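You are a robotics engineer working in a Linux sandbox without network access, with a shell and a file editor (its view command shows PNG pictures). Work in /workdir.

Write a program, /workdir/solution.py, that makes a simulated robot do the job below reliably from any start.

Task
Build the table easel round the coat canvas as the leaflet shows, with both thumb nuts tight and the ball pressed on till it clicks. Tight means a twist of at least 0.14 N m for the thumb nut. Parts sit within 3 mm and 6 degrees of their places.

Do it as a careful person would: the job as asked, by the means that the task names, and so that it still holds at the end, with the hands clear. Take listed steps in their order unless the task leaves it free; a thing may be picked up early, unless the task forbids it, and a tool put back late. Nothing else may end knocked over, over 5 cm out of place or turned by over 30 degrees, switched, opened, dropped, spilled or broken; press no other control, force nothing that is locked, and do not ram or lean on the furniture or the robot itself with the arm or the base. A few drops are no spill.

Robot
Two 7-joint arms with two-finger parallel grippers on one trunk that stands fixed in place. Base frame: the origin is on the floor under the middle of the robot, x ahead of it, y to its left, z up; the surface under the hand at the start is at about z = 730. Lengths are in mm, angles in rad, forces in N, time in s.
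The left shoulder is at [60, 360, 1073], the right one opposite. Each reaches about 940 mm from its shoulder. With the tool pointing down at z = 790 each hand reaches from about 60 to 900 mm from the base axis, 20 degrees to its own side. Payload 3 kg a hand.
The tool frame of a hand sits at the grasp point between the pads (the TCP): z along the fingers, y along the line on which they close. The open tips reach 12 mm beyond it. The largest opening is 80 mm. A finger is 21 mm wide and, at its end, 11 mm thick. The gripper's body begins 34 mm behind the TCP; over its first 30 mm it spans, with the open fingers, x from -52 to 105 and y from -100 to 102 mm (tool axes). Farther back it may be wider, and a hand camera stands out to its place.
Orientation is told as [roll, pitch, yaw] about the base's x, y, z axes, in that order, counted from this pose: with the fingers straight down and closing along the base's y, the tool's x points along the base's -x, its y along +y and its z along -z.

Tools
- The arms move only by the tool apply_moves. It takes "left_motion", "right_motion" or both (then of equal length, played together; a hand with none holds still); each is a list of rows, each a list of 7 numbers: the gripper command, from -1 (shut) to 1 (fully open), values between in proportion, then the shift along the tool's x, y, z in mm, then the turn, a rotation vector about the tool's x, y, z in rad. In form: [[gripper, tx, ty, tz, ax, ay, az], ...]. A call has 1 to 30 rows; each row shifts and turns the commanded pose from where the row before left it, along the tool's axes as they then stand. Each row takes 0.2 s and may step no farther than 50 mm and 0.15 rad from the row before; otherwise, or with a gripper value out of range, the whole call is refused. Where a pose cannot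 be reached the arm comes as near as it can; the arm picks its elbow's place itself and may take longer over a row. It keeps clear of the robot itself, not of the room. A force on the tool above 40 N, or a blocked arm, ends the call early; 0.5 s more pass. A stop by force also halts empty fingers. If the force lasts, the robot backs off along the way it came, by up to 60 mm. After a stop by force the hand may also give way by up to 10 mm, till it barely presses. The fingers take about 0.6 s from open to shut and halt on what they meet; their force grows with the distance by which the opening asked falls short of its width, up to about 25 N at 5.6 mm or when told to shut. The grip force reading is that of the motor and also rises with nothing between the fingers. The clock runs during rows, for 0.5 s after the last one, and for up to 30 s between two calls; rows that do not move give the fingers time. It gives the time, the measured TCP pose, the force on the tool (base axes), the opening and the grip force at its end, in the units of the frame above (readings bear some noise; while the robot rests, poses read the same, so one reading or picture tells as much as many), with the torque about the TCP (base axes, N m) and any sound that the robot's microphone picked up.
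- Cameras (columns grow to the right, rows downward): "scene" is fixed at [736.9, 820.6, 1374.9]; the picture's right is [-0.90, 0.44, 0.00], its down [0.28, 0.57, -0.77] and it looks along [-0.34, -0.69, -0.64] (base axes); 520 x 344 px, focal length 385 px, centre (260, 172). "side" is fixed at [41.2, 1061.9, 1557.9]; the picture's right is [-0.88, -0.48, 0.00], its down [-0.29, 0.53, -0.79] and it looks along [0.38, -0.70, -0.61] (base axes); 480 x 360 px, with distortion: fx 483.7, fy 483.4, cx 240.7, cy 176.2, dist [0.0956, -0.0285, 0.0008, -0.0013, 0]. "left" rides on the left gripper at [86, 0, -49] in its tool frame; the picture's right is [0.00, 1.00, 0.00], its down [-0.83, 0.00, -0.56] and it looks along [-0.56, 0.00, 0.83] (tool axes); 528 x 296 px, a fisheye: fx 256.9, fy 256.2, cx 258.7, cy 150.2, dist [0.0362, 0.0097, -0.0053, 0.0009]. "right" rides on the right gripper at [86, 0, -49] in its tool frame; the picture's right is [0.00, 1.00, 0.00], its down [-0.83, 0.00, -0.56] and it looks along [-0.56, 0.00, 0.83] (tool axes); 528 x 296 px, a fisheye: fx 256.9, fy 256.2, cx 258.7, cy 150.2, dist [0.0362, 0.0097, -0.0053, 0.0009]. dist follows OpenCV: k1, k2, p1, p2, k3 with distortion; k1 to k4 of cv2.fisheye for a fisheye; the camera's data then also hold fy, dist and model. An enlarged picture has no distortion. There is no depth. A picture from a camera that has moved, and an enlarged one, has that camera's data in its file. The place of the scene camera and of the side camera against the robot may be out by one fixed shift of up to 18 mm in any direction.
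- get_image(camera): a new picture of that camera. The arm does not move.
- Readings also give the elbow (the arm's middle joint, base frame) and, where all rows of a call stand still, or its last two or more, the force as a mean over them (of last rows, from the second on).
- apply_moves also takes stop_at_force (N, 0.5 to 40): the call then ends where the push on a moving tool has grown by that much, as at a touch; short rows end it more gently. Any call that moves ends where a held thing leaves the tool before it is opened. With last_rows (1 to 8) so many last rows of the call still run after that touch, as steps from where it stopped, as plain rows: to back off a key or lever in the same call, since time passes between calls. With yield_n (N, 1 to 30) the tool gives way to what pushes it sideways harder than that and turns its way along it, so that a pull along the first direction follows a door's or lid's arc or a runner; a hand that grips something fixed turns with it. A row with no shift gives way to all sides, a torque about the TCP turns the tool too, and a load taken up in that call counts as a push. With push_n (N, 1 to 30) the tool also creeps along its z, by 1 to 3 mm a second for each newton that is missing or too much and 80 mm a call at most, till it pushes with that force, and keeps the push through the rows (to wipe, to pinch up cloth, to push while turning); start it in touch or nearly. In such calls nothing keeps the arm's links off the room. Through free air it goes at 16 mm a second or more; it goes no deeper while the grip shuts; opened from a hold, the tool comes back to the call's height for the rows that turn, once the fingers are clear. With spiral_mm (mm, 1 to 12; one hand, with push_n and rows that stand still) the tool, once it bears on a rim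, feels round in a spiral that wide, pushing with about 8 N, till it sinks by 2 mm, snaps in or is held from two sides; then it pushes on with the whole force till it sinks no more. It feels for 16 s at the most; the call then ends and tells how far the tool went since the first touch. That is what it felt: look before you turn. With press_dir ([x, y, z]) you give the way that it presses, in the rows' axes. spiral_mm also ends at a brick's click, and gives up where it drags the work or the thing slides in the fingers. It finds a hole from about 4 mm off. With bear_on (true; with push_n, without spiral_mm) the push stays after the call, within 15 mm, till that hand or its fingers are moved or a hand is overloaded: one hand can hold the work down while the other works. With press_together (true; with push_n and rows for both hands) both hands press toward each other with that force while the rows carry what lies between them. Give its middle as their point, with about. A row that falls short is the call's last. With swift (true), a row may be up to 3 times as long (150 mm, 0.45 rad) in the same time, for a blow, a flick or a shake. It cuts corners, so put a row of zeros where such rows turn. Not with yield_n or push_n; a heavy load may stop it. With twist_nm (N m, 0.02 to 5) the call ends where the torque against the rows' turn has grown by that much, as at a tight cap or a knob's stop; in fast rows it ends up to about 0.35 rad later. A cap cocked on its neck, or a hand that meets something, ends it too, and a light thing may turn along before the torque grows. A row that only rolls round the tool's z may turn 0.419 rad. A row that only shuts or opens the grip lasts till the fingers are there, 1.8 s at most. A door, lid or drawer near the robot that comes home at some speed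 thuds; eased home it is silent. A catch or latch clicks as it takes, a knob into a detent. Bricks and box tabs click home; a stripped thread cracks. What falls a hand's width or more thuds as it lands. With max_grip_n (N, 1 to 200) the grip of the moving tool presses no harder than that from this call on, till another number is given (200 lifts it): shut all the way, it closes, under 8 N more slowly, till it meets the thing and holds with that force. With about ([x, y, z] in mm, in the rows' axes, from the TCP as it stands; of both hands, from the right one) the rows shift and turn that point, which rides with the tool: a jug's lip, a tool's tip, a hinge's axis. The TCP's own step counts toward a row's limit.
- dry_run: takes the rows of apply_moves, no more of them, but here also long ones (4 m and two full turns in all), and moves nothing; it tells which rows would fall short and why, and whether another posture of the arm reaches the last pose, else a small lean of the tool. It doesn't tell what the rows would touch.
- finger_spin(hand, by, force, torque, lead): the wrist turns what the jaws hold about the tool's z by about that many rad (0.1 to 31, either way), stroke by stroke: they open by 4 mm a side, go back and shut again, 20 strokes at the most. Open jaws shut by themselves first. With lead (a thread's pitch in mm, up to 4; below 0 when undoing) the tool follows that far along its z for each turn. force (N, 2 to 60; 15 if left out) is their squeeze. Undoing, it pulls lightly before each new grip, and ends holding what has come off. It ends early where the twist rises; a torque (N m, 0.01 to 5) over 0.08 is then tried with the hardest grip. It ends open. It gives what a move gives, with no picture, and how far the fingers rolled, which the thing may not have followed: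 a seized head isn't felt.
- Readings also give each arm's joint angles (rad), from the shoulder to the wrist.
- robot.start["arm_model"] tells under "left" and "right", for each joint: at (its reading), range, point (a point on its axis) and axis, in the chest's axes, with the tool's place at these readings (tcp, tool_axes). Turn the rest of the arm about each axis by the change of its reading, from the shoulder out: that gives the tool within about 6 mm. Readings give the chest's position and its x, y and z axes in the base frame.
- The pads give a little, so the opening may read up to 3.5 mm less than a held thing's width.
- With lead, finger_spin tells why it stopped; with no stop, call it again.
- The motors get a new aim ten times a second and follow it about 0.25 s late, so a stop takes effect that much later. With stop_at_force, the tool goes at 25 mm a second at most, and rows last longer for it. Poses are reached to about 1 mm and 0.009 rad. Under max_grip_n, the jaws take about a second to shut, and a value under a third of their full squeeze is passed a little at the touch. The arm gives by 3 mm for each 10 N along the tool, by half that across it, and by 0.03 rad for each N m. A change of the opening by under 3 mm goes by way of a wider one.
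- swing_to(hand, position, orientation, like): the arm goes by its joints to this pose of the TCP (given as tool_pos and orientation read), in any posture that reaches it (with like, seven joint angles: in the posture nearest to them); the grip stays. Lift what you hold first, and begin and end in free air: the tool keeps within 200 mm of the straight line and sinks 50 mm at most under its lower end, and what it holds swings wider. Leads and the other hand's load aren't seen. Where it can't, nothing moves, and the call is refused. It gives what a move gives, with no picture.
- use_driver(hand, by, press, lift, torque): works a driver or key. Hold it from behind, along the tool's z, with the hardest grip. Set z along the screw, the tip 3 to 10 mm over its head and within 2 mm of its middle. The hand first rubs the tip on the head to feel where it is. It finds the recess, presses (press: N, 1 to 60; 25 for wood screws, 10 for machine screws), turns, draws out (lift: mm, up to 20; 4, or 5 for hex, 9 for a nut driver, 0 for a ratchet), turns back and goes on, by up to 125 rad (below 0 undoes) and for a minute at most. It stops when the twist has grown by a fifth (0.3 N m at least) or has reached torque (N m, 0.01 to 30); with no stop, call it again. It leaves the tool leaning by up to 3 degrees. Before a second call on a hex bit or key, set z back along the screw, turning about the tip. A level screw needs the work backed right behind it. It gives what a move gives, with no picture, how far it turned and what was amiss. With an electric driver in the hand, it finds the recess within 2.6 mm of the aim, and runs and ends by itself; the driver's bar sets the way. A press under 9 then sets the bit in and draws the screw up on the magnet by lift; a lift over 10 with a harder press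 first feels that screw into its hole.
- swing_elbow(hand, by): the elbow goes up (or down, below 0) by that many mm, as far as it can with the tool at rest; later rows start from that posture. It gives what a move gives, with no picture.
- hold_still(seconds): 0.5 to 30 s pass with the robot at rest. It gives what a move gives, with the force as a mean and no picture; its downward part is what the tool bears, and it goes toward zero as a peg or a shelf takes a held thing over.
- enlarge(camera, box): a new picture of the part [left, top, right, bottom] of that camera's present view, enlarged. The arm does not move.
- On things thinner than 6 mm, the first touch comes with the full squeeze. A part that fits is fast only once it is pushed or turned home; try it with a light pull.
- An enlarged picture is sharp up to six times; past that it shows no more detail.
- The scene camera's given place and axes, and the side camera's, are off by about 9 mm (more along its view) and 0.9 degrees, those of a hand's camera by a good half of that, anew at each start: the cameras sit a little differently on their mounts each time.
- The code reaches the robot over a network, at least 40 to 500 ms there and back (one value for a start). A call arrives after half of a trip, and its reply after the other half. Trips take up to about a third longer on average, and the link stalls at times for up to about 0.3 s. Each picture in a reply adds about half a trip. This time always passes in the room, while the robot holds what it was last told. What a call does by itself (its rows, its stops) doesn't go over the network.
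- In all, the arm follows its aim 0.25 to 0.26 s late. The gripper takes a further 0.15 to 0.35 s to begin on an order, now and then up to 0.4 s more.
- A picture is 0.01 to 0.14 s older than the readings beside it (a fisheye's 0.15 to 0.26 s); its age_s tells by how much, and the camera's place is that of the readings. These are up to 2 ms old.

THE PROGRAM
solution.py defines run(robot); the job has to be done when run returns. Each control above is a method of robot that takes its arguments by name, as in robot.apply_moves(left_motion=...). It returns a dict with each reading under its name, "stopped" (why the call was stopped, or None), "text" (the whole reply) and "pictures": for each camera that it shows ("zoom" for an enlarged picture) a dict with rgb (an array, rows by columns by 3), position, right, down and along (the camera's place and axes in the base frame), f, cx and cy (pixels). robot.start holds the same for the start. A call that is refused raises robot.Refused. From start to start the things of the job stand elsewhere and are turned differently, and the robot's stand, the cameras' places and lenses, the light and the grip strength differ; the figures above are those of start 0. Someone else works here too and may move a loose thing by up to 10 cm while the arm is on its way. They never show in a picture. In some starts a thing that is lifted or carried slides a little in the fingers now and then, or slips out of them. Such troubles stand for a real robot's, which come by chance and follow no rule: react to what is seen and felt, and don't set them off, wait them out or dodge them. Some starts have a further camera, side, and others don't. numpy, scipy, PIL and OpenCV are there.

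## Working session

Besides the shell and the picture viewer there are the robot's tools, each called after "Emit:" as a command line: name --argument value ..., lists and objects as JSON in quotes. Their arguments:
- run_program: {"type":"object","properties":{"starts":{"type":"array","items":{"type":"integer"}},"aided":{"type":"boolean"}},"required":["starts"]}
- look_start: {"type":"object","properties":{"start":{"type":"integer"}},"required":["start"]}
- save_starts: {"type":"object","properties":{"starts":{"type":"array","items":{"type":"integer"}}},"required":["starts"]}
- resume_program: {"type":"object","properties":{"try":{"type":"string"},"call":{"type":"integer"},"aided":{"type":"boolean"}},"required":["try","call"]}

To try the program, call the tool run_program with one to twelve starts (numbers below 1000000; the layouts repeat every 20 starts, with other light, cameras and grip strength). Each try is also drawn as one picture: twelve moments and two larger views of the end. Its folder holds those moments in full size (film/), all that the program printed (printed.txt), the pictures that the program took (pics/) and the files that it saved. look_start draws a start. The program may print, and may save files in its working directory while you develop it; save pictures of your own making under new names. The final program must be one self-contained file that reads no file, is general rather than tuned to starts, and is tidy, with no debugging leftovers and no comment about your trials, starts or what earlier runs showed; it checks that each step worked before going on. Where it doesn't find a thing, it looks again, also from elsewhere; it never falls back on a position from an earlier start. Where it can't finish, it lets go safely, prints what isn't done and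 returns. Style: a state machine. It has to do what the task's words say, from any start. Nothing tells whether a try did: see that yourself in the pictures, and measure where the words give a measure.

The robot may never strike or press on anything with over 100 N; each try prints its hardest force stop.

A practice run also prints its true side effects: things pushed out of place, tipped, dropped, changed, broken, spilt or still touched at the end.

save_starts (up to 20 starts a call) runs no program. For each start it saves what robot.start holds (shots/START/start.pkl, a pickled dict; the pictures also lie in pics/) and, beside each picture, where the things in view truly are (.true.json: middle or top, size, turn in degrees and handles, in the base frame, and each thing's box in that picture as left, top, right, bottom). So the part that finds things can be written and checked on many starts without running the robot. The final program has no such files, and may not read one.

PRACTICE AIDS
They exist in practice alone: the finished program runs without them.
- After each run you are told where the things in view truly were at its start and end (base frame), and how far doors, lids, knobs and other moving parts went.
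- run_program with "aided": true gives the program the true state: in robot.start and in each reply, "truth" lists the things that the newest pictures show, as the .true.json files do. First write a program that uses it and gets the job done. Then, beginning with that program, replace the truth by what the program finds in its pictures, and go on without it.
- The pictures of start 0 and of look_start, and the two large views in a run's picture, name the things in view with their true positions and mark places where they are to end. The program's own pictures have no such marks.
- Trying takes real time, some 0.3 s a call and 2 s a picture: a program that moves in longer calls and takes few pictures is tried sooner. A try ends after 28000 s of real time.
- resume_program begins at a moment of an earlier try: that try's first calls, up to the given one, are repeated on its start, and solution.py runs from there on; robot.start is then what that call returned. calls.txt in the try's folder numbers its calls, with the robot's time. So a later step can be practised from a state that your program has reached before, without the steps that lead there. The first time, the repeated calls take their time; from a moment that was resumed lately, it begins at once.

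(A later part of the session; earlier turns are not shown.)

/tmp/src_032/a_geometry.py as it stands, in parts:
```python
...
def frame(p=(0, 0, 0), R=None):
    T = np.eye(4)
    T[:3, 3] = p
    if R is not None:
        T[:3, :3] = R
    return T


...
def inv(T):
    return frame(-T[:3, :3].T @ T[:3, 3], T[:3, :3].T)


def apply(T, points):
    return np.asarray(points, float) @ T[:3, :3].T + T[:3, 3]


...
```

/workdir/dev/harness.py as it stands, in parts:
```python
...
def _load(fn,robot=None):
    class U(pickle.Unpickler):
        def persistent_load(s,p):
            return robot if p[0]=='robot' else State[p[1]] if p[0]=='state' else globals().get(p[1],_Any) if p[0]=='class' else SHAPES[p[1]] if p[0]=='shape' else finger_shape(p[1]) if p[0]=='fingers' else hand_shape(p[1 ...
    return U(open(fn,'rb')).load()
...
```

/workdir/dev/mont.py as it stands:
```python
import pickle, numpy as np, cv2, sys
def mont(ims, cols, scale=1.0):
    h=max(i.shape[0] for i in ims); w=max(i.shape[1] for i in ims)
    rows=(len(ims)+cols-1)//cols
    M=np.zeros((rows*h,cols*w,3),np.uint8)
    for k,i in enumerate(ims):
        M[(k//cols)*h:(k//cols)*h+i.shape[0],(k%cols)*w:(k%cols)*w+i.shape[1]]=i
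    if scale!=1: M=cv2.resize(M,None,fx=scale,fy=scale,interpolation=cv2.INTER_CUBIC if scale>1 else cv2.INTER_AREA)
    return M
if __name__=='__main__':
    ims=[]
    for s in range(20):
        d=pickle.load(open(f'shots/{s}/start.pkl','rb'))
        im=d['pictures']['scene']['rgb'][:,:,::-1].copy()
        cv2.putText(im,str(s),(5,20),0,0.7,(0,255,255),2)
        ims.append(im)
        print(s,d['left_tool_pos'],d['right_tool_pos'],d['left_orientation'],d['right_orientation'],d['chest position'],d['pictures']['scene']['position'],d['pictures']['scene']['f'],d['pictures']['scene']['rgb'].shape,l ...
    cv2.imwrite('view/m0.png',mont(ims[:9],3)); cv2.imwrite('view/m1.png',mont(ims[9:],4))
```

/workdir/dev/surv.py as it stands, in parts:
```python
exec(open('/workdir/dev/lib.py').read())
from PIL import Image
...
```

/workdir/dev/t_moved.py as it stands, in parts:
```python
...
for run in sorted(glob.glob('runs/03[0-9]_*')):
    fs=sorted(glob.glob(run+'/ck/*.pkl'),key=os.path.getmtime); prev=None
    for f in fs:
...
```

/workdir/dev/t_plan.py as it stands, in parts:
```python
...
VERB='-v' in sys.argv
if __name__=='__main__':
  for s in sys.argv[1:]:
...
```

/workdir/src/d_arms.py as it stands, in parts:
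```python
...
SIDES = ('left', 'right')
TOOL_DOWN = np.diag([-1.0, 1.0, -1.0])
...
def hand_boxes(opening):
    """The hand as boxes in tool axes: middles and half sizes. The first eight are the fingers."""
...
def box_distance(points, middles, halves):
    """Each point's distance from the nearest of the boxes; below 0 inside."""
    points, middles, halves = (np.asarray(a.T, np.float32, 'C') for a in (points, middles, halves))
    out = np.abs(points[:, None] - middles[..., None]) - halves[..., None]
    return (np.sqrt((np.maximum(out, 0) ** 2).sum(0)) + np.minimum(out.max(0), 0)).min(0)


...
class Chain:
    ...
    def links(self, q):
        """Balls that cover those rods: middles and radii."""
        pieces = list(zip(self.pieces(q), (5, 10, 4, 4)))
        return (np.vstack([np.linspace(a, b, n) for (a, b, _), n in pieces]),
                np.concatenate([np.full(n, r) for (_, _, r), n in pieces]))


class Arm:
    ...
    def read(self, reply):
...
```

```bash
cd /workdir; head -c 1500 runs/038_start79/replies.txt; echo; grep -n -i "refus" runs/038_start79/replies.txt | cut -c1-400 | head -30; cat dev/lib.py | head -60; ls dev
```

```text
1 apply_moves {'left_motion': '3 rows'} clock: 1.4 | left_tool_pos: [554.2, 169.2, 1154.4] | left_orientation: [0.0, 0.0, 0.002] | left_ft_force: [0.8, -0.1, -1.2] | left_moment: [0.05, 0.0, -0.01] | left_opening: 79.9 | left_grip_force: 0.1 | left_joint angles: [0.279, -0.101, 0.086, 1.97, 0.009, 1.272, 0.363] | right_tool_pos: [495.9, -260.3, 1016.5] | right_orientation: [0.0, 0.0, 0.002] | right_ft_force: [0.1, -0.1, -0.6] | right_moment: [0.0, 0.0, 0.03] | right_opening: 80.1 | right_grip_force: 0.1 | right_joint angles: [0.101, -0.234, 0.122, 2.478, 0.035, 0.895, 0.197] | left joints allow a turn about the tool's z of: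 [4.014, -1.745]
2 apply_moves {'right_motion': '3 rows'} clock: 2.9 | left_tool_pos: [554.2, 168.9, 1154.5] | left_orientation: [0.0, 0.0, 0.0] | left_ft_force: [0.7, 0.3, -0.5] | left_moment: [0.0, -0.05, 0.0] | left_opening: 79.9 | left_grip_force: 0.1 | left_joint angles: [0.279, -0.101, 0.086, 1.97, 0.009, 1.272, 0.363] | right_tool_pos: [495.2, -260.5, 1077.3] | right_orientation: [0.0, -0.002, 0.0] | right_ft_force: [0.5, -0.5, -0.2] | right_moment: [-0.02, 0.03, -0.02] | right_opening: 80.1 | right_grip_force: 0.1 | right_joint angles: [0.103, -0.311, 0.115, 2.388, 0.04, 1.061, 0.192] | right joints allow a turn about the tool's z of: [1.92, -4.014]
3 swing_to {'hand': 'right', 'position': [400.0, -260.0, 1230.0], 'orientation': [0.0, 0.10000000000000009, 0.0], 'like': [0.27221776747351, -0.5711630012767204, -0.0016494783470361813, 2.197635916308171
import glob,pickle,sys,time
sys.path.insert(0,'/workdir/dev')
from mont import mont
for _f in sorted(glob.glob('/workdir/src/*.py')): exec(compile(open(_f).read(),_f,'exec'))
np.set_printoptions(precision=2,suppress=True,linewidth=160)
def overlay(view,things,up=1,col=(0,0,255),flip=True,others=(),label=None):
    im=view.rgb[:,:,::-1].copy()
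    if up!=1: im=cv2.resize(im,None,fx=up,fy=up,interpolation=cv2.INTER_CUBIC)
    for sh,T in things:
        p,px,n=visible_edges(sh,T,view,others)
        for q in px: cv2.circle(im,tuple(int(round(((v+0.5)*up-0.5)*16)) for v in q),14,col,-1,cv2.LINE_AA,4)
    if flip: im=im[::-1,::-1].copy()
    if label: cv2.putText(im,label,(5,20),0,0.6,(0,255,255),2)
    return im
def p6(T): return np.r_[T[:3,3],np.degrees(rotvec(T))]
def edge_report(sh,T,views,reach=1.2):
    """per straight edge: 3D offset of the real edge from the model's"""
    acc={}
    for v in views:
        p,px,n=visible_edges(sh,T,v)
        if not len(p): continue
        sc=v.scale(apply(T,sh.centre)); off,st=nearest_edges(v,px,n,reach*sc)
        r=pixel_rates(v,apply(T,p),n)@T[:3,:3]/sc
        for i in range(len(p)):
            j=np.flatnonzero((sh.points==p[i]).all(1))
            if not len(j): continue
            t=np.abs(sh.tangents[j[0]])
            if t.max()<0.99999: continue
            key=tuple('*' if t[a]>0.5 else round(float(p[i,a]),1) for a in range(3))
            acc.setdefault(key,[]).append((*r[i],off[i]/sc,st[i]))
    out=[]
    for k,a in sorted(acc.items(),key=lambda x:str(x[0])):
        a=np.array(a)
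        if a[:,4].sum()<5: continue
        s=robust_step(a[:,:3],a[:,3],a[:,4],0.25,np.eye(3)*0.3,np.zeros(3))
        out.append('('+' '.join('*' if k[i]=='*' else f'{k[i]:g}{s[i]:+.1f}' for i in range(3))+')')
    print(' '.join(out))
NAMES={'upright':'easel upright','ledge':'easel ledge','rail':'head rail','mast':'easel mast','drawer':'pencil drawer','clamp':'canvas clamp','ball':'ball finial','peg':'brass peg','nut':'thumb nut','pot':'blue water pot','brush':'short red brush','box':'easel box','canvas':'coat canvas'}
def load_world(run):
    T,C=pickle.load(open(run+'/world.pkl','rb')); w=World()
    for k,P in T: w.add(k,P)
    w.mat=w.things[0]; cams={}
    for s,(o,st) in zip(SIDES,C): cams[s]=Camera(); cams[s].offset=o; cams[s].stretch=st
    return w,cams
def load_views(run,cams=None):
    out=[]; cams=cams or {s:Camera() for s in SIDES}
    for tag,side,p,arms in pickle.load(open(run+'/log.pkl','rb')):
        v=View(p,cams[side]); v.side=side; v.tag=tag
        v.screens=[((finger_shape if s==side else hand_shape)(round(o)),T) for s,(T,o) in zip(SIDES,arms)]
        out.append(v)
    return out
def vs_truth(s,kind,P):
    c=apply(P,SHAPES[kind].centre)
    t=min([t for t in truth(s) if t['name']==NAMES[kind]],key=lambda t:np.linalg.norm(t['centre']-c))
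    return c-t['centre'],np.degrees(np.arccos((P[:3,:3]@(Y if kind=='brush' else Z))[2])),t['tilt']
import json,os
def truth(start):
    out=[]
    for f in ('side','left','right','scene'):
        fn=f'/workdir/shots/{start%20}/pics/000_{f}.true.json'
__pycache__
cal008.pkl
cfg.json
collect.py
ed.py
ex.py
fake.py
harness.py
l16.pkl
lg.sh
lib.py
meas.py
meas2.py
mont.py
r16.pkl
s_canvas.py
seg.sh
showlog.py
surv.py
t1.py
t_ball.py
t_ball2.py
t_cal.py
t_canvas.py
t_close.py
t_dims.py
t_hole.py
t_meet.py
t_meet2.py
t_meet3.py
t_moved.py
t_plan.py
t_search.py
t_upto.py
t_wide.py
x_fine.py
x_land.py
x_meet.py
x_probe.py
x_swing.py
x_touch.py
x_track.py
x_yield.py
```

```bash
cd /workdir; grep -E "^(27[6-9]|28[0-9]|29[0-1]|32[3-9]|33[0-6]) " runs/038_start79/replies.txt | sed -E 's/(\.[0-9]{3})[0-9]+/\1/g; s/right_(ft|mom|open|grip|orient)[^|]*\|//g; s/left_(moment|grip_force|opening)[^|]*\|//g' | cut -c1-700
```

```text
276 apply_moves {'left_motion': '5 rows', 'stop_at_force': 5} clock: 632.7 | left_tool_pos: [396.7, 279.4, 942.8] | left_orientation: [2.019, -1.187, 2.661] | left_ft_force: [0.4, -0.8, -1.0] |    left_joint angles: [-0.506, 0.333, 0.105, 2.559, 1.148, 1.812, -3.243] | right_tool_pos: [400.0, 239.9, 929.6] |      right_joint angles: [0.73, 0.632, 0.141, 2.035, 2.323, 1.342, -3.203] | left joints allow a turn about the tool's z of: [0.349, -5.236]
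277 apply_moves {'left_motion': '1 rows', 'max_grip_n': 200.0} clock: 634.2 | left_tool_pos: [396.3, 279.4, 942.7] | left_orientation: [2.019, -1.189, 2.66] | left_ft_force: [-1.8, 0.4, 0.1] | left_mean force: [-0.97, 0.37, -0.06] |    left_joint angles: [-0.506, 0.333, 0.105, 2.559, 1.147, 1.812, -3.243] | right_tool_pos: [400.5, 240.0, 929.8] |   right_mean force: [0.88, 0.06, -0.11] |    right_joint angles: [0.728, 0.632, 0.141, 2.035, 2.325, 1.344, -3.204] | left joints allow a turn about the tool's z of: [0.349, -5.236]
278 apply_moves {'right_motion': '1 rows'} clock: 636.3 | left_tool_pos: [396.7, 279.4, 942.8] | left_orientation: [2.018, -1.187, 2.662] | left_ft_force: [0.4, 1.4, 0.0] | left_mean force: [-0.74, 0.01, -0.02] |    left_joint angles: [-0.506, 0.333, 0.105, 2.559, 1.148, 1.812, -3.245] | right_tool_pos: [399.9, 239.9, 930.0] |   right_mean force: [0.43, -0.25, 0.27] |    right_joint angles: [0.731, 0.627, 0.14, 2.035, 2.323, 1.333, -3.204] | right joints allow a turn about the tool's z of: [5.585, -0.524]
279 apply_moves {'right_motion': '8 rows'} clock: 639.0 | left_tool_pos: [396.7, 279.5, 942.7] | left_orientation: [2.018, -1.187, 2.662] | left_ft_force: [0.3, -0.2, 1.4] |    left_joint angles: [-0.506, 0.333, 0.105, 2.559, 1.148, 1.812, -3.245] | right_tool_pos: [403.7, 180.7, 920.3] |      right_joint angles: [0.665, 0.574, 0.106, 2.176, 2.257, 1.433, -3.227] | right joints allow a turn about the tool's z of: [5.585, -0.524]
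280 swing_to {'hand': 'right', 'position': [438.581, -94.156, 1082.400], 'orientation': [0.765, -0.926, 1.084], 'like': [0.176, -0.144, 0.052, 2.390, 1.128, 1.416, -1.768]} clock: 642.1 | left_tool_pos: [396.2, 279.5, 942.9] | left_orientation: [2.018, -1.187, 2.662] | left_ft_force: [0.0, -0.4, -0.1] |    left_joint angles: [-0.508, 0.333, 0.105, 2.559, 1.147, 1.812, -3.245] | right_tool_pos: [438.2, -94.1, 1082.7] |      right_joint angles: [0.206, -0.147, 0.026, 2.393, 1.129, 1.41, -1.77]
281 swing_to {'hand': 'right', 'position': [340.0, -450.0, 1150.0], 'orientation': [0.0, 0.0, 0.0], 'like': [-0.311, -0.862, -5.883e-05, 2.604, -0.000, 1.399, -0.310]} clock: 645.3 | left_tool_pos: [396.1, 279.6, 943.2] | left_orientation: [2.018, -1.187, 2.662] | left_ft_force: [-0.8, 0.0, -0.8] |    left_joint angles: [-0.506, 0.333, 0.105, 2.559, 1.148, 1.812, -3.245] | right_tool_pos: [339.6, -450.5, 1150.2] |      right_joint angles: [-0.309, -0.866, -0.003, 2.606, -0.003, 1.398, -0.311]
283 swing_to {'hand': 'left', 'position': [298.086, 321.165, 936.800], 'orientation': [1.967, -1.205, 2.709], 'like': [-0.701, 0.240, 0.058, 2.739, 0.890, 1.801, -3.344]} clock: 647.6 | left_tool_pos: [298.4, 321.2, 937.0] | left_orientation: [1.974, -1.206, 2.703] | left_ft_force: [0.3, -0.5, 0.0] |    left_joint angles: [-0.665, 0.243, 0.024, 2.737, 0.894, 1.81, -3.349] | right_tool_pos: [339.9, -449.5, 1150.0] |      right_joint angles: [-0.307, -0.866, -0.002, 2.608, -0.002, 1.398, -0.311]
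285 swing_to {'hand': 'left', 'position': [248.972, 328.268, 938.814], 'orientation': [1.988, -1.201, 2.689], 'like': [-0.780, 0.195, 0.018, 2.828, 0.763, 1.800, -3.396]} clock: 649.3 | left_tool_pos: [249.1, 328.0, 939.1] | left_orientation: [1.993, -1.199, 2.684] | left_ft_force: [0.2, 1.0, -0.2] |    left_joint angles: [-0.717, 0.197, -0.04, 2.827, 0.768, 1.812, -3.405] | right_tool_pos: [339.8, -449.7, 1150.1] |      right_joint angles: [-0.307, -0.866, -0.002, 2.608, -0.002, 1.398, -0.311]
287 apply_moves {'left_motion': '5 rows'} clock: 651.2 | left_tool_pos: [229.9, 328.9, 940.0] | left_orientation: [2.007, -1.194, 2.672] | left_ft_force: [0.1, -0.2, -0.4] |    left_joint angles: [-0.74, 0.183, -0.066, 2.861, 0.716, 1.81, -3.431] | left hand out of reach, approached as far as the arm can: row 3 (row 3: the arm would meet the robot's body; short by 5.0 mm and 0.0 rad) | right_tool_pos: [339.8, -449.9, 1150.0] |      right_joint angles: [-0.307, -0.866, -0.002, 2.608, -0.002, 1.398, -0.311] | left joints allow a turn about the tool's z of: [0.175, -5.585]
291 apply_moves {'left_motion': '3 rows'} clock: 653.9 | left_tool_pos: [229.0, 329.8, 941.0] | left_orientation: [2.005, -1.194, 2.674] | left_ft_force: [0.9, 1.7, -0.5] |    left_joint angles: [-0.742, 0.178, -0.07, 2.864, 0.712, 1.812, -3.43] | left hand out of reach, approached as far as the arm can: row 1 (row 1: the arm would meet the robot's body; short by 9.0 mm and 0.0 rad) | right_tool_pos: [339.9, -449.8, 1150.0] |      right_joint angles: [-0.307, -0.866, -0.002, 2.608, -0.002, 1.398, -0.311] | left joints allow a turn about the tool's z of: [0.175, -0.349]
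323 apply_moves {'left_motion': '3 rows'} clock: 721.8 | left_tool_pos: [228.8, 329.7, 941.0] | left_orientation: [2.007, -1.194, 2.672] | left_ft_force: [-0.3, -0.9, -0.4] |    left_joint angles: [-0.742, 0.178, -0.07, 2.862, 0.712, 1.812, -3.43] | left hand out of reach, approached as far as the arm can: row 1 (row 1: the arm would meet the robot's body; short by 9.0 mm and 0.0 rad) | right_tool_pos: [339.8, -449.8, 1150.0] |      right_joint angles: [-0.307, -0.866, -0.002, 2.608, -0.002, 1.398, -0.311] | left joints allow a turn about the tool's z of: [0.175, -0.349]
324 swing_to {'hand': 'left', 'position': [261.128, 344.359, 876.306], 'orientation': [-0.879, -0.610, -0.979], 'like': [-0.832, -0.047, 0.439, 2.842, 0.567, 1.314, -2.115]} clock: 729.2 | left_tool_pos: [261.4, 345.1, 876.6] | left_orientation: [-0.873, -0.612, -0.982] | left_ft_force: [0.4, -0.3, 0.1] |    left_joint angles: [-0.585, -0.049, 0.187, 2.847, 0.559, 1.307, -2.11] | right_tool_pos: [340.0, -449.9, 1150.0] |      right_joint angles: [-0.307, -0.866, -0.002, 2.608, -0.002, 1.396, -0.311]
325 swing_to {'hand': 'left', 'position': [362.132, 364.850, 871.370], 'orientation': [-0.203, 0.213, -0.455], 'like': [-0.923, -0.273, 0.949, 2.823, 0.423, 0.817, -0.801]} clock: 732.2 | left_tool_pos: [362.3, 364.8, 871.1] | left_orientation: [-0.202, 0.209, -0.461] | left_ft_force: [-0.1, 0.1, 0.2] |    left_joint angles: [-0.888, -0.264, 0.911, 2.827, 0.407, 0.808, -0.794] | right_tool_pos: [340.1, -449.9, 1149.9] |      right_joint angles: [-0.307, -0.866, -0.002, 2.608, -0.002, 1.396, -0.311]
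326 swing_to {'hand': 'left', 'position': [456.976, 288.670, 898.053], 'orientation': [0.244, -0.341, 0.281], 'like': [-1.014, -0.499, 1.459, 2.804, 0.279, 0.320, 0.512]} clock: 735.1 | left_tool_pos: [457.6, 289.4, 897.6] | left_orientation: [0.244, -0.34, 0.285] | left_ft_force: [0.1, -0.5, -0.4] |    left_joint angles: [-1.019, -0.497, 1.461, 2.803, 0.279, 0.321, 0.513] | right_tool_pos: [340.1, -450.0, 1149.9] |      right_joint angles: [-0.307, -0.866, -0.002, 2.608, -0.002, 1.396, -0.311]
327 swing_to {'hand': 'left', 'position': [443.541, 137.180, 849.812], 'orientation': [-0.468, -0.549, 1.051], 'like': [-1.105, -0.724, 1.968, 2.785, 0.135, -0.176, 1.826]} clock: 738.0 | left_tool_pos: [443.8, 136.9, 849.5] | left_orientation: [-0.468, -0.553, 1.049] | left_ft_force: [0.1, -0.4, 1.5] |    left_joint angles: [-1.117, -0.719, 2.026, 2.775, 0.337, -0.176, 1.663] | right_tool_pos: [340.0, -449.9, 1150.0] |      right_joint angles: [-0.307, -0.866, -0.003, 2.608, -0.002, 1.398, -0.311]
328 swing_to {'hand': 'left', 'position': [617.066, 63.611, 1107.476], 'orientation': [-0.595, -0.218, 0.737], 'like': [-0.492, -0.001, 0.984, 2.218, 0.067, 0.295, 1.103]} clock: 740.9 | left_tool_pos: [617.2, 64.2, 1107.6] | left_orientation: [-0.595, -0.218, 0.738] | left_ft_force: [-0.2, -0.3, 0.3] |    left_joint angles: [-0.616, -0.003, 1.108, 2.22, 0.07, 0.295, 1.103] | right_tool_pos: [340.0, -449.8, 1150.0] |      right_joint angles: [-0.307, -0.866, -0.003, 2.608, -0.002, 1.396, -0.311]
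329 swing_to {'hand': 'left', 'position': [739.732, 278.395, 829.315], 'orientation': [-3.358e-15, -1.110e-14, 0.261], 'like': [0.119, 0.722, 1.738e-05, 1.651, -9.046e-06, 0.767, 0.381]} clock: 743.8 | left_tool_pos: [739.8, 278.8, 829.7] | left_orientation: [-0.005, -0.002, 0.263] | left_ft_force: [-0.8, -0.5, 0.5] |    left_joint angles: [0.096, 0.721, 0.024, 1.656, -0.017, 0.763, 0.391] | right_tool_pos: [340.0, -449.8, 1150.0] |      right_joint angles: [-0.307, -0.866, -0.002, 2.608, -0.002, 1.396, -0.311]
330 apply_moves {'left_motion': '11 rows', 'stop_at_force': 3} clock: 746.9 | left_tool_pos: [740.0, 279.0, 777.8] | left_orientation: [0.003, 0.0, 0.263] | left_ft_force: [-0.4, -0.6, -0.6] |    left_joint angles: [0.103, 0.824, 0.017, 1.623, -0.024, 0.696, 0.398] | right_tool_pos: [340.0, -449.8, 1150.0] |      right_joint angles: [-0.307, -0.866, -0.002, 2.608, -0.002, 1.396, -0.311] | left joints allow a turn about the tool's z of: [4.538, -2.094]
331 apply_moves {'left_motion': '14 rows', 'stop_at_force': 3} clock: 750.1 | left_tool_pos: [739.8, 278.3, 769.3] | left_orientation: [0.003, 0.0, 0.263] | left_ft_force: [0.5, 0.6, 0.5] |    left_joint angles: [0.105, 0.841, 0.017, 1.618, -0.024, 0.684, 0.4] | right_tool_pos: [340.0, -449.8, 1149.9] |      right_joint angles: [-0.307, -0.866, -0.003, 2.608, -0.002, 1.396, -0.311] | left joints allow a turn about the tool's z of: [4.538, -2.094] | stopped in row 11 (left hand): the force on the tool changed by as much as was asked; the commanded pose now lies on the row's line, as far along as the tool got
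332 apply_moves {'left_motion': '1 rows'} clock: 751.6 | left_tool_pos: [739.9, 278.4, 769.3] | left_orientation: [0.003, 0.0, 0.263] | left_ft_force: [-0.1, 0.8, 0.0] | left_mean force: [-0.05, 0.05, 0.03] |    left_joint angles: [0.105, 0.841, 0.017, 1.618, -0.024, 0.684, 0.4] | right_tool_pos: [340.0, -449.8, 1149.9] |   right_mean force: [0.03, 0.17, -0.09] |    right_joint angles: [-0.307, -0.866, -0.002, 2.608, -0.002, 1.396, -0.311] | left joints allow a turn about the tool's z of: [4.538, -2.094]
333 apply_moves {'left_motion': '8 rows'} clock: 754.1 | left_tool_pos: [740.2, 278.9, 828.9] | left_orientation: [0.003, 0.0, 0.263] | left_ft_force: [0.5, -0.2, 0.1] |    left_joint angles: [0.103, 0.724, 0.017, 1.649, -0.021, 0.77, 0.396] | right_tool_pos: [340.1, -449.8, 1149.9] |      right_joint angles: [-0.307, -0.864, -0.003, 2.608, -0.002, 1.396, -0.311] | left joints allow a turn about the tool's z of: [4.538, -2.094]
334 swing_to {'hand': 'left', 'position': [541.606, 302.577, 1149.999], 'orientation': [0.002, 4.093e-07, 0.262], 'like': [0.110, -0.233, 0.009, 2.124, -0.000, 1.252, 0.381]} clock: 757.1 | left_tool_pos: [541.7, 303.4, 1150.4] | left_orientation: [0.002, -0.002, 0.263] | left_ft_force: [0.4, 0.3, 0.0] |    left_joint angles: [0.094, -0.236, 0.021, 2.126, 0.002, 1.25, 0.379] | right_tool_pos: [340.1, -449.7, 1149.9] |      right_joint angles: [-0.307, -0.864, -0.003, 2.606, -0.002, 1.398, -0.311]
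335 swing_to {'hand': 'left', 'position': [149.575, 388.861, 1150.000], 'orientation': [-1.073e-06, 3.343e-06, 1.532e-10], 'like': [-0.310, -1.624, 0.000, 2.816, 0.000, 1.949, -0.310]} clock: 760.5 | left_tool_pos: [149.8, 389.5, 1150.3] | left_orientation: [-0.002, 0.0, 0.003] | left_ft_force: [1.0, -0.8, 0.6] |    left_joint angles: [-0.284, -1.623, -0.012, 2.815, -0.01, 1.95, -0.286] | right_tool_pos: [340.0, -449.8, 1150.0] |      right_joint angles: [-0.307, -0.864, -0.003, 2.608, -0.002, 1.396, -0.311]
336 swing_to {'hand': 'left', 'position': [340.0, 450.0, 1150.0], 'orientation': [0.0, 0.0, 0.0], 'like': [-0.310, -0.861, 0.000, 2.604, 0.000, 1.399, -0.310]} clock: 762.9 | left_tool_pos: [340.4, 450.1, 1150.1] | left_orientation: [-0.004, 0.003, 0.003] | left_ft_force: [-0.7, 1.0, -1.3] |    left_joint angles: [-0.293, -0.859, -0.014, 2.602, -0.009, 1.401, -0.298] | right_tool_pos: [340.0, -449.9, 1150.0] |      right_joint angles: [-0.307, -0.866, -0.003, 2.608, -0.002, 1.396, -0.311]
```

```bash
cd /workdir; grep -n -i -A14 "def room\|'room'" src/b_parts.py | head -60; grep -n "TABLE\b" src/b_parts.py; grep -c "robot's body" runs/*/replies.txt | grep -v ":0"; grep -h -o "row [0-9]*: [a-zA-Z' ]*" runs/*/replies.txt | sed 's/row [0-9]*: //' | sort | uniq -c; grep -c REFUSED runs/03[4-8]*/log.txt | grep -v ":0"
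```

```text
148:SHAPES = {'mat': make_mat(), 'leaflet': make_leaflet(), 'room': make_room(),
149-          'box': make_box(), 'upright': make_upright(), 'ledge': make_ledge(), 'rail': make_rail(),
150-          'mast': make_mast(), 'clamp': make_clamp(), 'drawer': make_drawer(), 'peg': make_peg(),
151-          'nut': make_nut(), 'ball': make_ball(), 'pot': make_pot(), 'brush': make_brush(),
152-          'canvas': make_canvas()}
12:TABLE = np.array([(-210.0, -915.0), (490.0, 435.0)])   # its corners, from the middle of the mat
143:    s = Shape().block((TABLE[1][0], TABLE[1][0] + 1), (TABLE[0][1], TABLE[1][1]), (0, 700), edges='')
144:    s.block((-400, TABLE[1][0]), (TABLE[0][1] - 1, TABLE[0][1]), (0, 700), edges='')
145:    return s.block((80, TABLE[1][0]), (TABLE[1][1] + 10, TABLE[1][1] + 200), (0, 700), edges='').done(30.0)
runs/032_start23/replies.txt:5
runs/032_start32/replies.txt:7
runs/032_start38/replies.txt:5
runs/034_start48/replies.txt:3
runs/037_start60/replies.txt:2
runs/037_start64/replies.txt:3
runs/037_start72/replies.txt:12
runs/038_start78/replies.txt:2
runs/038_start79/replies.txt:10
      1 the arm is stretched
     14 the arm would meet the other arm
     49 the arm would meet the robot's body
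runs/034_start46/log.txt:4
runs/034_start48/log.txt:9
runs/034_start57/log.txt:3
runs/034_start59/log.txt:9
runs/037_start60/log.txt:17
runs/037_start61/log.txt:3
runs/037_start64/log.txt:21
runs/037_start65/log.txt:7
runs/037_start69/log.txt:7
runs/037_start70/log.txt:4
runs/037_start72/log.txt:36
runs/037_start74/log.txt:3
runs/037_start75/log.txt:6
runs/038_start66/log.txt:4
runs/038_start71/log.txt:4
runs/038_start73/log.txt:3
runs/038_start77/log.txt:3
runs/038_start78/log.txt:14
runs/038_start79/log.txt:30
runs/038_start83/log.txt:4
```

View /workdir/start0/pics/000_scene.png

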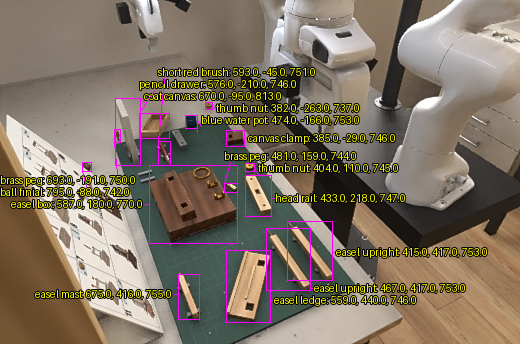

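```bash
cd /workdir; cat > dev/t_body.py <<'EOF'
exec(open('/workdir/dev/lib.py').read())
import re,ast
def parse(line,side):
    g=lambda k: np.array(ast.literal_eval(re.search(side+'_'+k+r': (\[[^\]]*\]|[-0-9.]+)',line).group(1)))
    return frame(g('tool_pos'),Rotation.from_euler('xyz',g('orientation')).as_matrix()@TOOL_DOWN),g('joint angles'),float(g('opening'))
class R: pass
def chain(run,side):
    b=_load(sorted(glob.glob(run+'/ck/*.pkl'))[1],R()); return b.rig.arms[SIDES.index(side)].chain
def dist(ch,T,q,o):
    base=ch.points[0]; col=np.array([(base[0],base[1],z) for z in np.arange(740,1074,10.)])
    d=box_distance(apply(inv(T),col),*hand_boxes(round(o)))
    balls,r=ch.links(q); dd=(np.linalg.norm(balls[5:,None]-col,axis=2)-r[5:,None])
    i,j=np.unravel_index(dd.argmin(),dd.shape)
    return d.min(),col[d.argmin(),2],dd.min(),i+5,col[j,2]
if __name__=='__main__':
  ok=[]
  for run in sorted(glob.glob('/workdir/runs/03[2-8]*')):
    try: chs={s:chain(run,s) for s in SIDES}
    except Exception as e: continue
    last=None
    for line in open(run+'/replies.txt'):
        if 'tool_pos' not in line or 'joint angles' not in line: continue
        for s in SIDES:
            if f"'{s}_motion'" in line or f"'hand': '{s}'" in line:
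                T,q,o=parse(line,s)
                if "robot's body" in line:
                    key=tuple(np.round(T[:3,3],-1))
                    if key!=last: print(run[-11:],line.split()[0],s,T[:3,3],'z',T[:3,2],'q',q,np.array(dist(chs[s],T,q,o)),re.search(r'short by [^)]*',line).group(0))
                    last=key
                elif abs(q[3])>2.55 or T[0,3]<330: ok.append((*dist(chs[s],T,q,o),*T[:3,3],q[3]))
  ok=np.array(ok); print(chs['left'].points[:2],chs['left'].low,chs['left'].high)
  print(ok[np.argsort(ok[:,0])[:14]]); print(ok[np.argsort(ok[:,2])[:14]])
EOF
OPENBLAS_NUM_THREADS=1 python3 dev/t_body.py
```

```text
032_start23 842 right [  -7.4    6.5 1047.4] z [ 0.64  0.39 -0.66] q [ 2.22 -0.51 -0.12  2.74 -1.01  1.18 -3.22] [ 259.29 1070.    190.75   10.   1070.  ] short by 10.0 mm and 0.0 rad
032_start23 846 right [  -4.7    7.6 1044.9] z [ 0.64  0.38 -0.66] q [ 1.34 -0.67  0.71  2.79 -0.58  0.84 -3.44] [ 264.79 1070.    178.35   10.   1070.  ] short by 2.0 mm and 0.052 rad
032_start23 854 right [  -6.3    6.2 1042.1] z [ 0.63  0.37 -0.68] q [ 1.14 -0.83  0.93  2.81 -0.26  0.76 -3.5 ] [ 275.21 1070.    173.72   10.   1070.  ] short by 1.0 mm and 0.052 rad
032_start23 868 right [ 50.2   4.1 926.8] z [ 0.57  0.11 -0.81] q [ 1.66 -0.23  0.15  2.77 -0.84  0.83 -2.9 ] [ 283.33  920.    182.64   10.   1070.  ] short by 6.0 mm and 0.052 rad
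032_start32 864 left [  24.7  151.4 1119.2] z [ 0.59  0.35 -0.73] q [ 1.95 -0.7   0.13  2.6  -0.31  1.88  1.66] [ 177.33 1070.    217.83    9.   1070.  ] short by 8.0 mm and 0.0 rad
032_start32 881 left [ -61.1  130.2 1114.5] z [ 0.51  0.15 -0.85] q [ 1.67 -0.76  0.52  2.56 -0.07  1.65  1.76] [ 208.58 1070.    224.99    9.   1070.  ] short by 7.0 mm and 0.017 rad
032_start32 891 left [  13.4  279.7 1124.5] z [ 0.52  0.14 -0.84] q [ 1.9  -1.38  0.43  2.81 -0.05  2.04  1.66] [  74.48 1070.    174.74   10.   1070.  ] short by 12.0 mm and 0.0 rad
032_start38 1049 left [  21.9   48.1 1089.5] z [ 0.74 -0.12 -0.66] q [ 2.13 -0.6   0.01  2.68 -0.75  1.51 -3.09] [ 236.13 1070.    203.87    9.   1070.  ] short by 8.0 mm and 0.0 rad
032_start38 1063 left [  18.7   46.6 1130.9] z [ 0.75 -0.13 -0.65] q [ 2.18 -0.62  0.    2.6  -0.76  1.61 -3.14] [ 242.39 1070.    217.83    9.   1070.  ] short by 10.0 mm and 0.0 rad
032_start38 1078 left [-131.2  109.7 1006.2] z [ 0.61 -0.4  -0.68] q [ 2.36 -0.43  0.26  2.74 -0.66  1.28 -2.98] [ 244.79 1000.    189.11   10.   1070.  ] short by 8.0 mm and 0.0 rad
032_start38 1087 left [-116.2   98.5  991.9] z [ 0.65 -0.31 -0.7 ] q [ 2.25 -0.38  0.28  2.73 -0.62  1.27 -2.35] [ 267.37 1040.    192.95   10.   1070.  ] short by 2.0 mm and 0.052 rad
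034_start48 991 left [   2.3  -16.6 1037. ] z [ 0.67 -0.43 -0.61] q [ 2.05 -0.47  0.02  2.76 -1.08  1.1  -3.16] [ 259.88 1070.    185.82   10.   1070.  ] short by 3.0 mm and 0.0 rad
034_start48 1009 left [ 12.1 -17.9 936.4] z [ 0.59 -0.37 -0.72] q [ 1.87 -0.24  0.06  2.79 -1.17  0.82 -3.06] [ 255.52 1010.    177.8    10.   1070.  ] short by 10.0 mm and 0.0 rad
037_start60 945 left [  86.6  229.2 1059.1] z [ 0.33  0.35 -0.88] q [ 1.79 -1.21  0.02  2.95 -0.25  1.82  1.94] [  67.44 1070.    139.92   11.   1070.  ] short by 9.0 mm and 0.0 rad
037_start64 990 left [  64.    34.8 1073.4] z [ 0.72 -0.1  -0.69] q [ 1.96 -0.61  0.02  2.73 -0.78  1.37 -3.21] [ 235.76 1070.    192.67   10.   1070.  ] short by 7.0 mm and 0.0 rad
037_start64 1017 left [  63.8   33.7 1063.7] z [ 0.71 -0.1  -0.69] q [ 2.   -0.6  -0.03  2.74 -0.81  1.36 -3.17] [ 236.92 1060.    190.48   10.   1070.  ] short by 4.0 mm and 0.0 rad
037_start72 988 left [  27.1  153.9 1121.8] z [ 0.6   0.36 -0.72] q [ 1.96 -0.7   0.13  2.59 -0.32  1.9   1.66] [ 180.35 1070.    218.31    9.   1070.  ] short by 3.0 mm and 0.0 rad
037_start72 994 left [  46.5  311.4 1133.4] z [ 0.6   0.35 -0.72] q [ 2.07 -1.26  0.28  2.8  -0.14  2.27  1.63] [  65.91 1070.    172.45   22.   1070.  ] short by 9.0 mm and 0.0 rad
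037_start72 1001 left [ -38.1  108.6 1060.2] z [ 0.73 -0.12 -0.68] q [ 2.2  -0.6   0.19  2.73 -0.55  1.54 -1.13] [ 177.43 1070.    193.2    10.   1070.  ] short by 4.0 mm and 0.052 rad
037_start72 1006 left [-41.9  68.4 992.8] z [ 0.61 -0.06 -0.79] q [ 1.41 -0.62  0.82  2.77 -0.18  1.11  0.46] [ 215.82 1060.    182.72   10.   1070.  ] short by 3.0 mm and 0.052 rad
037_start72 1014 left [-48.6  64.2 994.9] z [ 0.6  -0.06 -0.8 ] q [ 1.43 -0.59  0.8   2.75 -0.2   1.11  0.36] [ 220.54 1070.    187.31   10.   1070.  ] short by 3.0 mm and 0.052 rad
037_start72 1028 left [ 20.  156.8 978. ] z [ 0.58  0.36 -0.73] q [ 1.85 -0.53  0.25  2.85 -0.25  1.47  1.75] [ 134.56 1050.    166.5    10.   1070.  ] short by 10.0 mm and 0.0 rad
037_start72 1036 left [ 19.4 152.  977.5] z [ 0.59  0.34 -0.73] q [ 1.04 -1.02  1.14  2.84  0.29  1.47  1.  ] [ 136.66 1050.    167.3    10.   1070.  ] short by 2.0 mm and 0.052 rad
038_start78 947 left [  17.3   47.9 1095.6] z [ 0.73 -0.12 -0.68] q [ 2.13 -0.6   0.02  2.66 -0.73  1.51 -3.12] [ 237.51 1070.    206.45    9.   1070.  ] short by 8.0 mm and 0.0 rad
038_start78 1052 left [ 130.5  290.  1022. ] z [-0.17  0.64 -0.75] q [ 1.15 -1.02 -0.04  2.99 -0.16  1.88  0.67] [  74.62 1070.    130.38   11.   1070.  ] short by 7.0 mm and 0.087 rad
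038_start79 287 left [229.9 328.9 940. ] z [-0.06 -0.99  0.16] q [-0.74  0.18 -0.07  2.86  0.72  1.81 -3.43] [  66.97  930.    161.81   11.   1070.  ] short by 5.0 mm and 0.0 rad
[[  59.8  360.2 1073. ]
 [  59.8  360.2 1073. ]] [-2.86 -1.73 -2.86  0.1  -2.86 -0.58 -3.65] [2.86 1.73 2.86 3.04 2.86 3.12 2.08]
[[  67.21 1070.    139.4    11.   1070.     86.4   229.4  1059.1     2.96]
 [  68.46 1070.    174.93   22.   1070.     45.5   308.4  1134.7     2.79]
 [  68.5  1050.    138.03   11.   1070.    103.8   281.4  1042.6     2.96]
 [  70.38 1070.    152.7    11.   1070.     61.4   234.6  1123.9     2.9 ]
 [  70.56 1070.    164.68   10.   1070.    108.7   277.   1088.9     2.86]
 [  73.02 1070.    183.14   22.   1070.     77.3   324.4  1146.3     2.75]
 [  74.35 1070.    130.12   11.   1070.    130.2   289.8  1021.5     2.99]
 [  75.53 1070.    185.87   10.   1070.    105.5   412.1  1130.1     2.76]
 [  76.01 1060.    142.99   11.   1070.    111.1   281.4  1050.5     2.94]
 [  76.55 1040.    138.59   11.   1070.    112.7   277.5  1041.7     2.96]
 [  78.16 1070.    134.08   11.   1070.    127.7  -207.8  1113.1     2.98]
 [  78.48 1070.    120.25   11.   1070.    124.7   235.9  1059.5     3.03]
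 [  79.02 1070.    129.06   11.   1070.    137.    276.3  1017.2     3.  ]
 [  79.77 1070.    175.1    10.   1070.    131.8   314.8  1113.8     2.81]]
[[ 104.64 1050.    115.9    11.   1070.    141.   -186.9   979.8     3.04]
 [  91.04  980.    118.05   11.   1070.    227.6   295.8   911.      3.03]
 [  94.06 1070.    119.51   11.   1070.    114.9  -191.6  1058.5     3.03]
 [  97.31 1010.    119.52   11.   1070.    212.8   280.9   924.3     3.03]
 [ 104.78 1020.    119.54   11.   1070.    196.6   274.6   924.      3.03]
 [ 136.21 1070.    119.63   11.   1070.    115.5   142.5   979.3     3.03]
 [ 130.84  930.    120.04   11.   1070.    336.8   263.3   869.8     3.02]
 [  78.48 1070.    120.25   11.   1070.    124.7   235.9  1059.5     3.03]
 [ 132.51  930.    121.97   11.   1070.    336.5   262.8   868.7     3.02]
 [  88.04 1070.    122.25   11.   1070.    177.6   196.3  1086.2     3.02]
 [ 189.89 1030.    122.51   11.   1070.    342.6   210.4  1000.5     3.02]
 [  95.47 1070.    122.75   11.   1070.    120.   -190.5  1060.      3.02]
 [  92.43 1050.    122.89   11.   1070.    111.4   186.2   985.8     3.02]
 [  91.49 1050.    123.41   11.   1070.    111.    187.    985.7     3.02]]
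```

```bash
cd /workdir; cat > dev/t_body2.py <<'EOF'
exec(open('/workdir/dev/t_body.py').read().split("if __name__")[0])
bad=[];ok=[]
for run in sorted(glob.glob('/workdir/runs/03[2-8]*')):
    try: chs={s:chain(run,s) for s in SIDES}
    except Exception as e: continue
    for line in open(run+'/replies.txt'):
        if 'tool_pos' not in line or 'joint angles' not in line: continue
        for s in SIDES:
            if f"'{s}_motion'" in line or f"'hand': '{s}'" in line:
                T,q,o=parse(line,s)
                if T[0,3]<200 and abs(T[1,3])<200:
                    (bad if "robot's body" in line else ok).append((chs[s],T,q,o))
def dd(c,x0):
    ch,T,q,o=c
    col=np.array([(x0,0,z) for z in np.arange(740,1700,10.)])
    d=box_distance(apply(inv(T),col),*hand_boxes(round(o))).min()
    balls,r=ch.links(q); return d,(np.linalg.norm(balls[:,None]-col,axis=2)-r[:,None]).min()
for x0 in (-100,-130,-160,-190,-220,-250):
    D=np.array([dd(c,x0) for c in bad]); m=D.min(1); O=np.array([dd(c,x0) for c in ok]).min(1)
    print(x0,len(D),np.percentile(m,[0,25,50,75,100]),'ok',np.percentile(O,[0,5,25]),len(O))
print(np.array([dd(c,-160) for c in bad[::3]]).T)
EOF
OPENBLAS_NUM_THREADS=1 python3 dev/t_body2.py; cat src/b_parts.py | sed -n 1,30p;  sed -n 95,152p src/b_parts.py
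```

```text
-100 34 [-19.75   3.98  13.37  25.94  56.99] ok [-11.05   5.48  46.78] 272
-130 34 [ 0.08 12.56 23.17 31.14 57.77] ok [ 2.48 22.53 70.25] 272
-160 34 [21.29 24.81 30.7  44.26 47.24] ok [27.86 46.81 96.22] 272
-190 34 [19.7  36.17 43.56 64.65 68.66] ok [ 22.06  64.79 122.26] 272
-220 34 [24.28 55.68 65.68 90.74 98.37] ok [ 24.5   89.34 147.91] 272
-250 34 [ 39.83  76.19  91.1  116.68 128.18] ok [ 39.96 113.65 175.22] 272
[[ 24.73  33.52  61.01  21.29  53.83  32.59  46.49  83.43  36.67  61.99  62.39  55.4 ]
 [ 26.02  22.73  46.12  47.03  23.66 103.89  24.58  38.78  29.93  47.24  44.26  25.03]]
# ---------------------------------------------------------------------------
# The kit. Each part's axes are those of the built easel: x to its back, z up.
# ---------------------------------------------------------------------------

DECK = 36.0                                            # top of the box over the mat
SOCKETS = frame((29.3, 0, 60.3), rot(8 * DEG * Y))     # between the two mouths; the easel leans back
POST_Y = 50.0
RING = (-49.8, -62.0)
CLIP_X, CLIP_Y = -56.5, (-6.0, 40.0)
SLOT_Z = (8.0, 31.0)
MAT_HALF, MAT_THICKNESS = np.array([170.0, 350.0]), 8.0
TABLE = np.array([(-210.0, -915.0), (490.0, 435.0)])   # its corners, from the middle of the mat
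PAGE = turn(30 * DEG * Y)                              # how the leaflet leans
PEG_HOLE, SHOULDER, STUD_TOP = 35.7, 138.0, 166.0      # over an upright's foot
PEG_PIN = 17.5
BALL_MIDDLE = 11.8


def make_box():
    s = Shape(4.0).block((-77.5, 77.5), (-90, 90), (0, DECK), base=False)
    s.add(Shape(3.0).block((-16, 16), (-75, 75), (-25, 0), base=False), SOCKETS)
    s.step = 2.5
    s.rectangle(-77.5, (-29, 29), SLOT_Z)
    s.lathe([(21.2, DECK), (21.2, DECK + 6.5)], (*RING, 0))
    s.circle((*RING, DECK + 6.5), 17.3).circle((*RING, DECK + 6.5), 21.2)
    for y, side in itertools.product(CLIP_Y, (-1, 1)):
        across, (middle, inner, lip, outer) = (y - 4, y + 4), CLIP_X + side * np.array([0, 6, 8.5, 11.8])
        s.block((middle, outer), across, (DECK, DECK + 7), edges='')
        s.block((inner, outer), across, (DECK, DECK + 13), edges='')
        s.block((lip, outer), across, (DECK, DECK + 16), edges='').rectangle((lip, outer), across, DECK + 16)
def make_pot():
    s = Shape(2.0).lathe([(16.5, 0), (17.05, 27.8)]).lathe([(17.4, 27.8), (17.4, 30)])
    return s.circle((0, 0, 30), 15.7).circle((0, 0, 30), 17.4).done()


def make_brush():
    s = Shape(2.0).lathe([(2.8, -60), (4.5, -42), (5, -25), (5, 20), (3.8, 40)], axis=Y)
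    return s.lathe([(3.8, 40), (3.6, 48), (0.6, 60)], axis=Y).done()


def make_canvas():
    return Shape(5.0).block((-8, 8), (-50, 50), (0, 150)).done()


def make_mat():
    """The work mat with its grey rests; the origin is the middle of its top."""
    (x, y), s = MAT_HALF, Shape(8.0)
    s.rectangle((-x, x), (-y, y), 0)
    for side in (-1, 1):
        s.block((-x, x), (side * y - side, side * y), (-MAT_THICKNESS, 0), edges='')
        s.block((side * x - side, side * x), (-y, y), (-MAT_THICKNESS, 0), edges='')
    s.step = 4.0
    s.block((-16, 6), (-313, -229), (0, 20), base=False)
    for y in (-140, -170):
        s.block((101, 137), (y - 4, y + 4), (0, 7), base=False)
    for x in (117.5, 142.5):
        s.block((x - 4, x + 4), (-310, -240), (0, 16), base=False)
    for x, y in (*itertools.product((-125, -73), (202, 290)), (135, 210), (135, 270), (53, -205), (53, -251)):
        s.block((x - 12, x + 12), (y - 4, y + 4), (0, 8), edges='')
    for x, y in itertools.product((43.5, 62.5), (-205, -251)):
        s.block((x - 2.5, x + 2.5), (y - 4, y + 4), (8, 15), edges='')
    return s.lathe([(3, 0), (3, 8)], (-74, -299, 0)).done()


def make_leaflet():
    """The leaflet on its stand; the origin is on the table, under the middle of its lower edge."""
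    page = Shape(10.0).block((0, 4), (-210, 210), (6, 306), edges='').rectangle(0, (-210, 210), (6, 306))
    for z in (14.5, 102, 189, 276.5):
        page.line((0, -201, z), (0, 201, z))
    for y, z in ((-201.5, 14.5), (-121, 102), (-40.3, 14.5), (40.3, 102), (121, 14.5), (201.5, 14.5)):
        page.line((0, y, z), (0, y, 276.5))
    page.step = 3.0
    page.rectangle(0, (-158, -83), (23, 85))
    return Shape().add(page, PAGE).block((0, 190), (-210, 210), (0, 4), edges='').done(9.0)


def make_room():
    """The walls and the shelf round the table, in the mat's axes."""
    s = Shape().block((TABLE[1][0], TABLE[1][0] + 1), (TABLE[0][1], TABLE[1][1]), (0, 700), edges='')
    s.block((-400, TABLE[1][0]), (TABLE[0][1] - 1, TABLE[0][1]), (0, 700), edges='')
    return s.block((80, TABLE[1][0]), (TABLE[1][1] + 10, TABLE[1][1] + 200), (0, 700), edges='').done(30.0)


SHAPES = {'mat': make_mat(), 'leaflet': make_leaflet(), 'room': make_room(),
          'box': make_box(), 'upright': make_upright(), 'ledge': make_ledge(), 'rail': make_rail(),
          'mast': make_mast(), 'clamp': make_clamp(), 'drawer': make_drawer(), 'peg': make_peg(),
          'nut': make_nut(), 'ball': make_ball(), 'pot': make_pot(), 'brush': make_brush(),
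          'canvas': make_canvas()}
```

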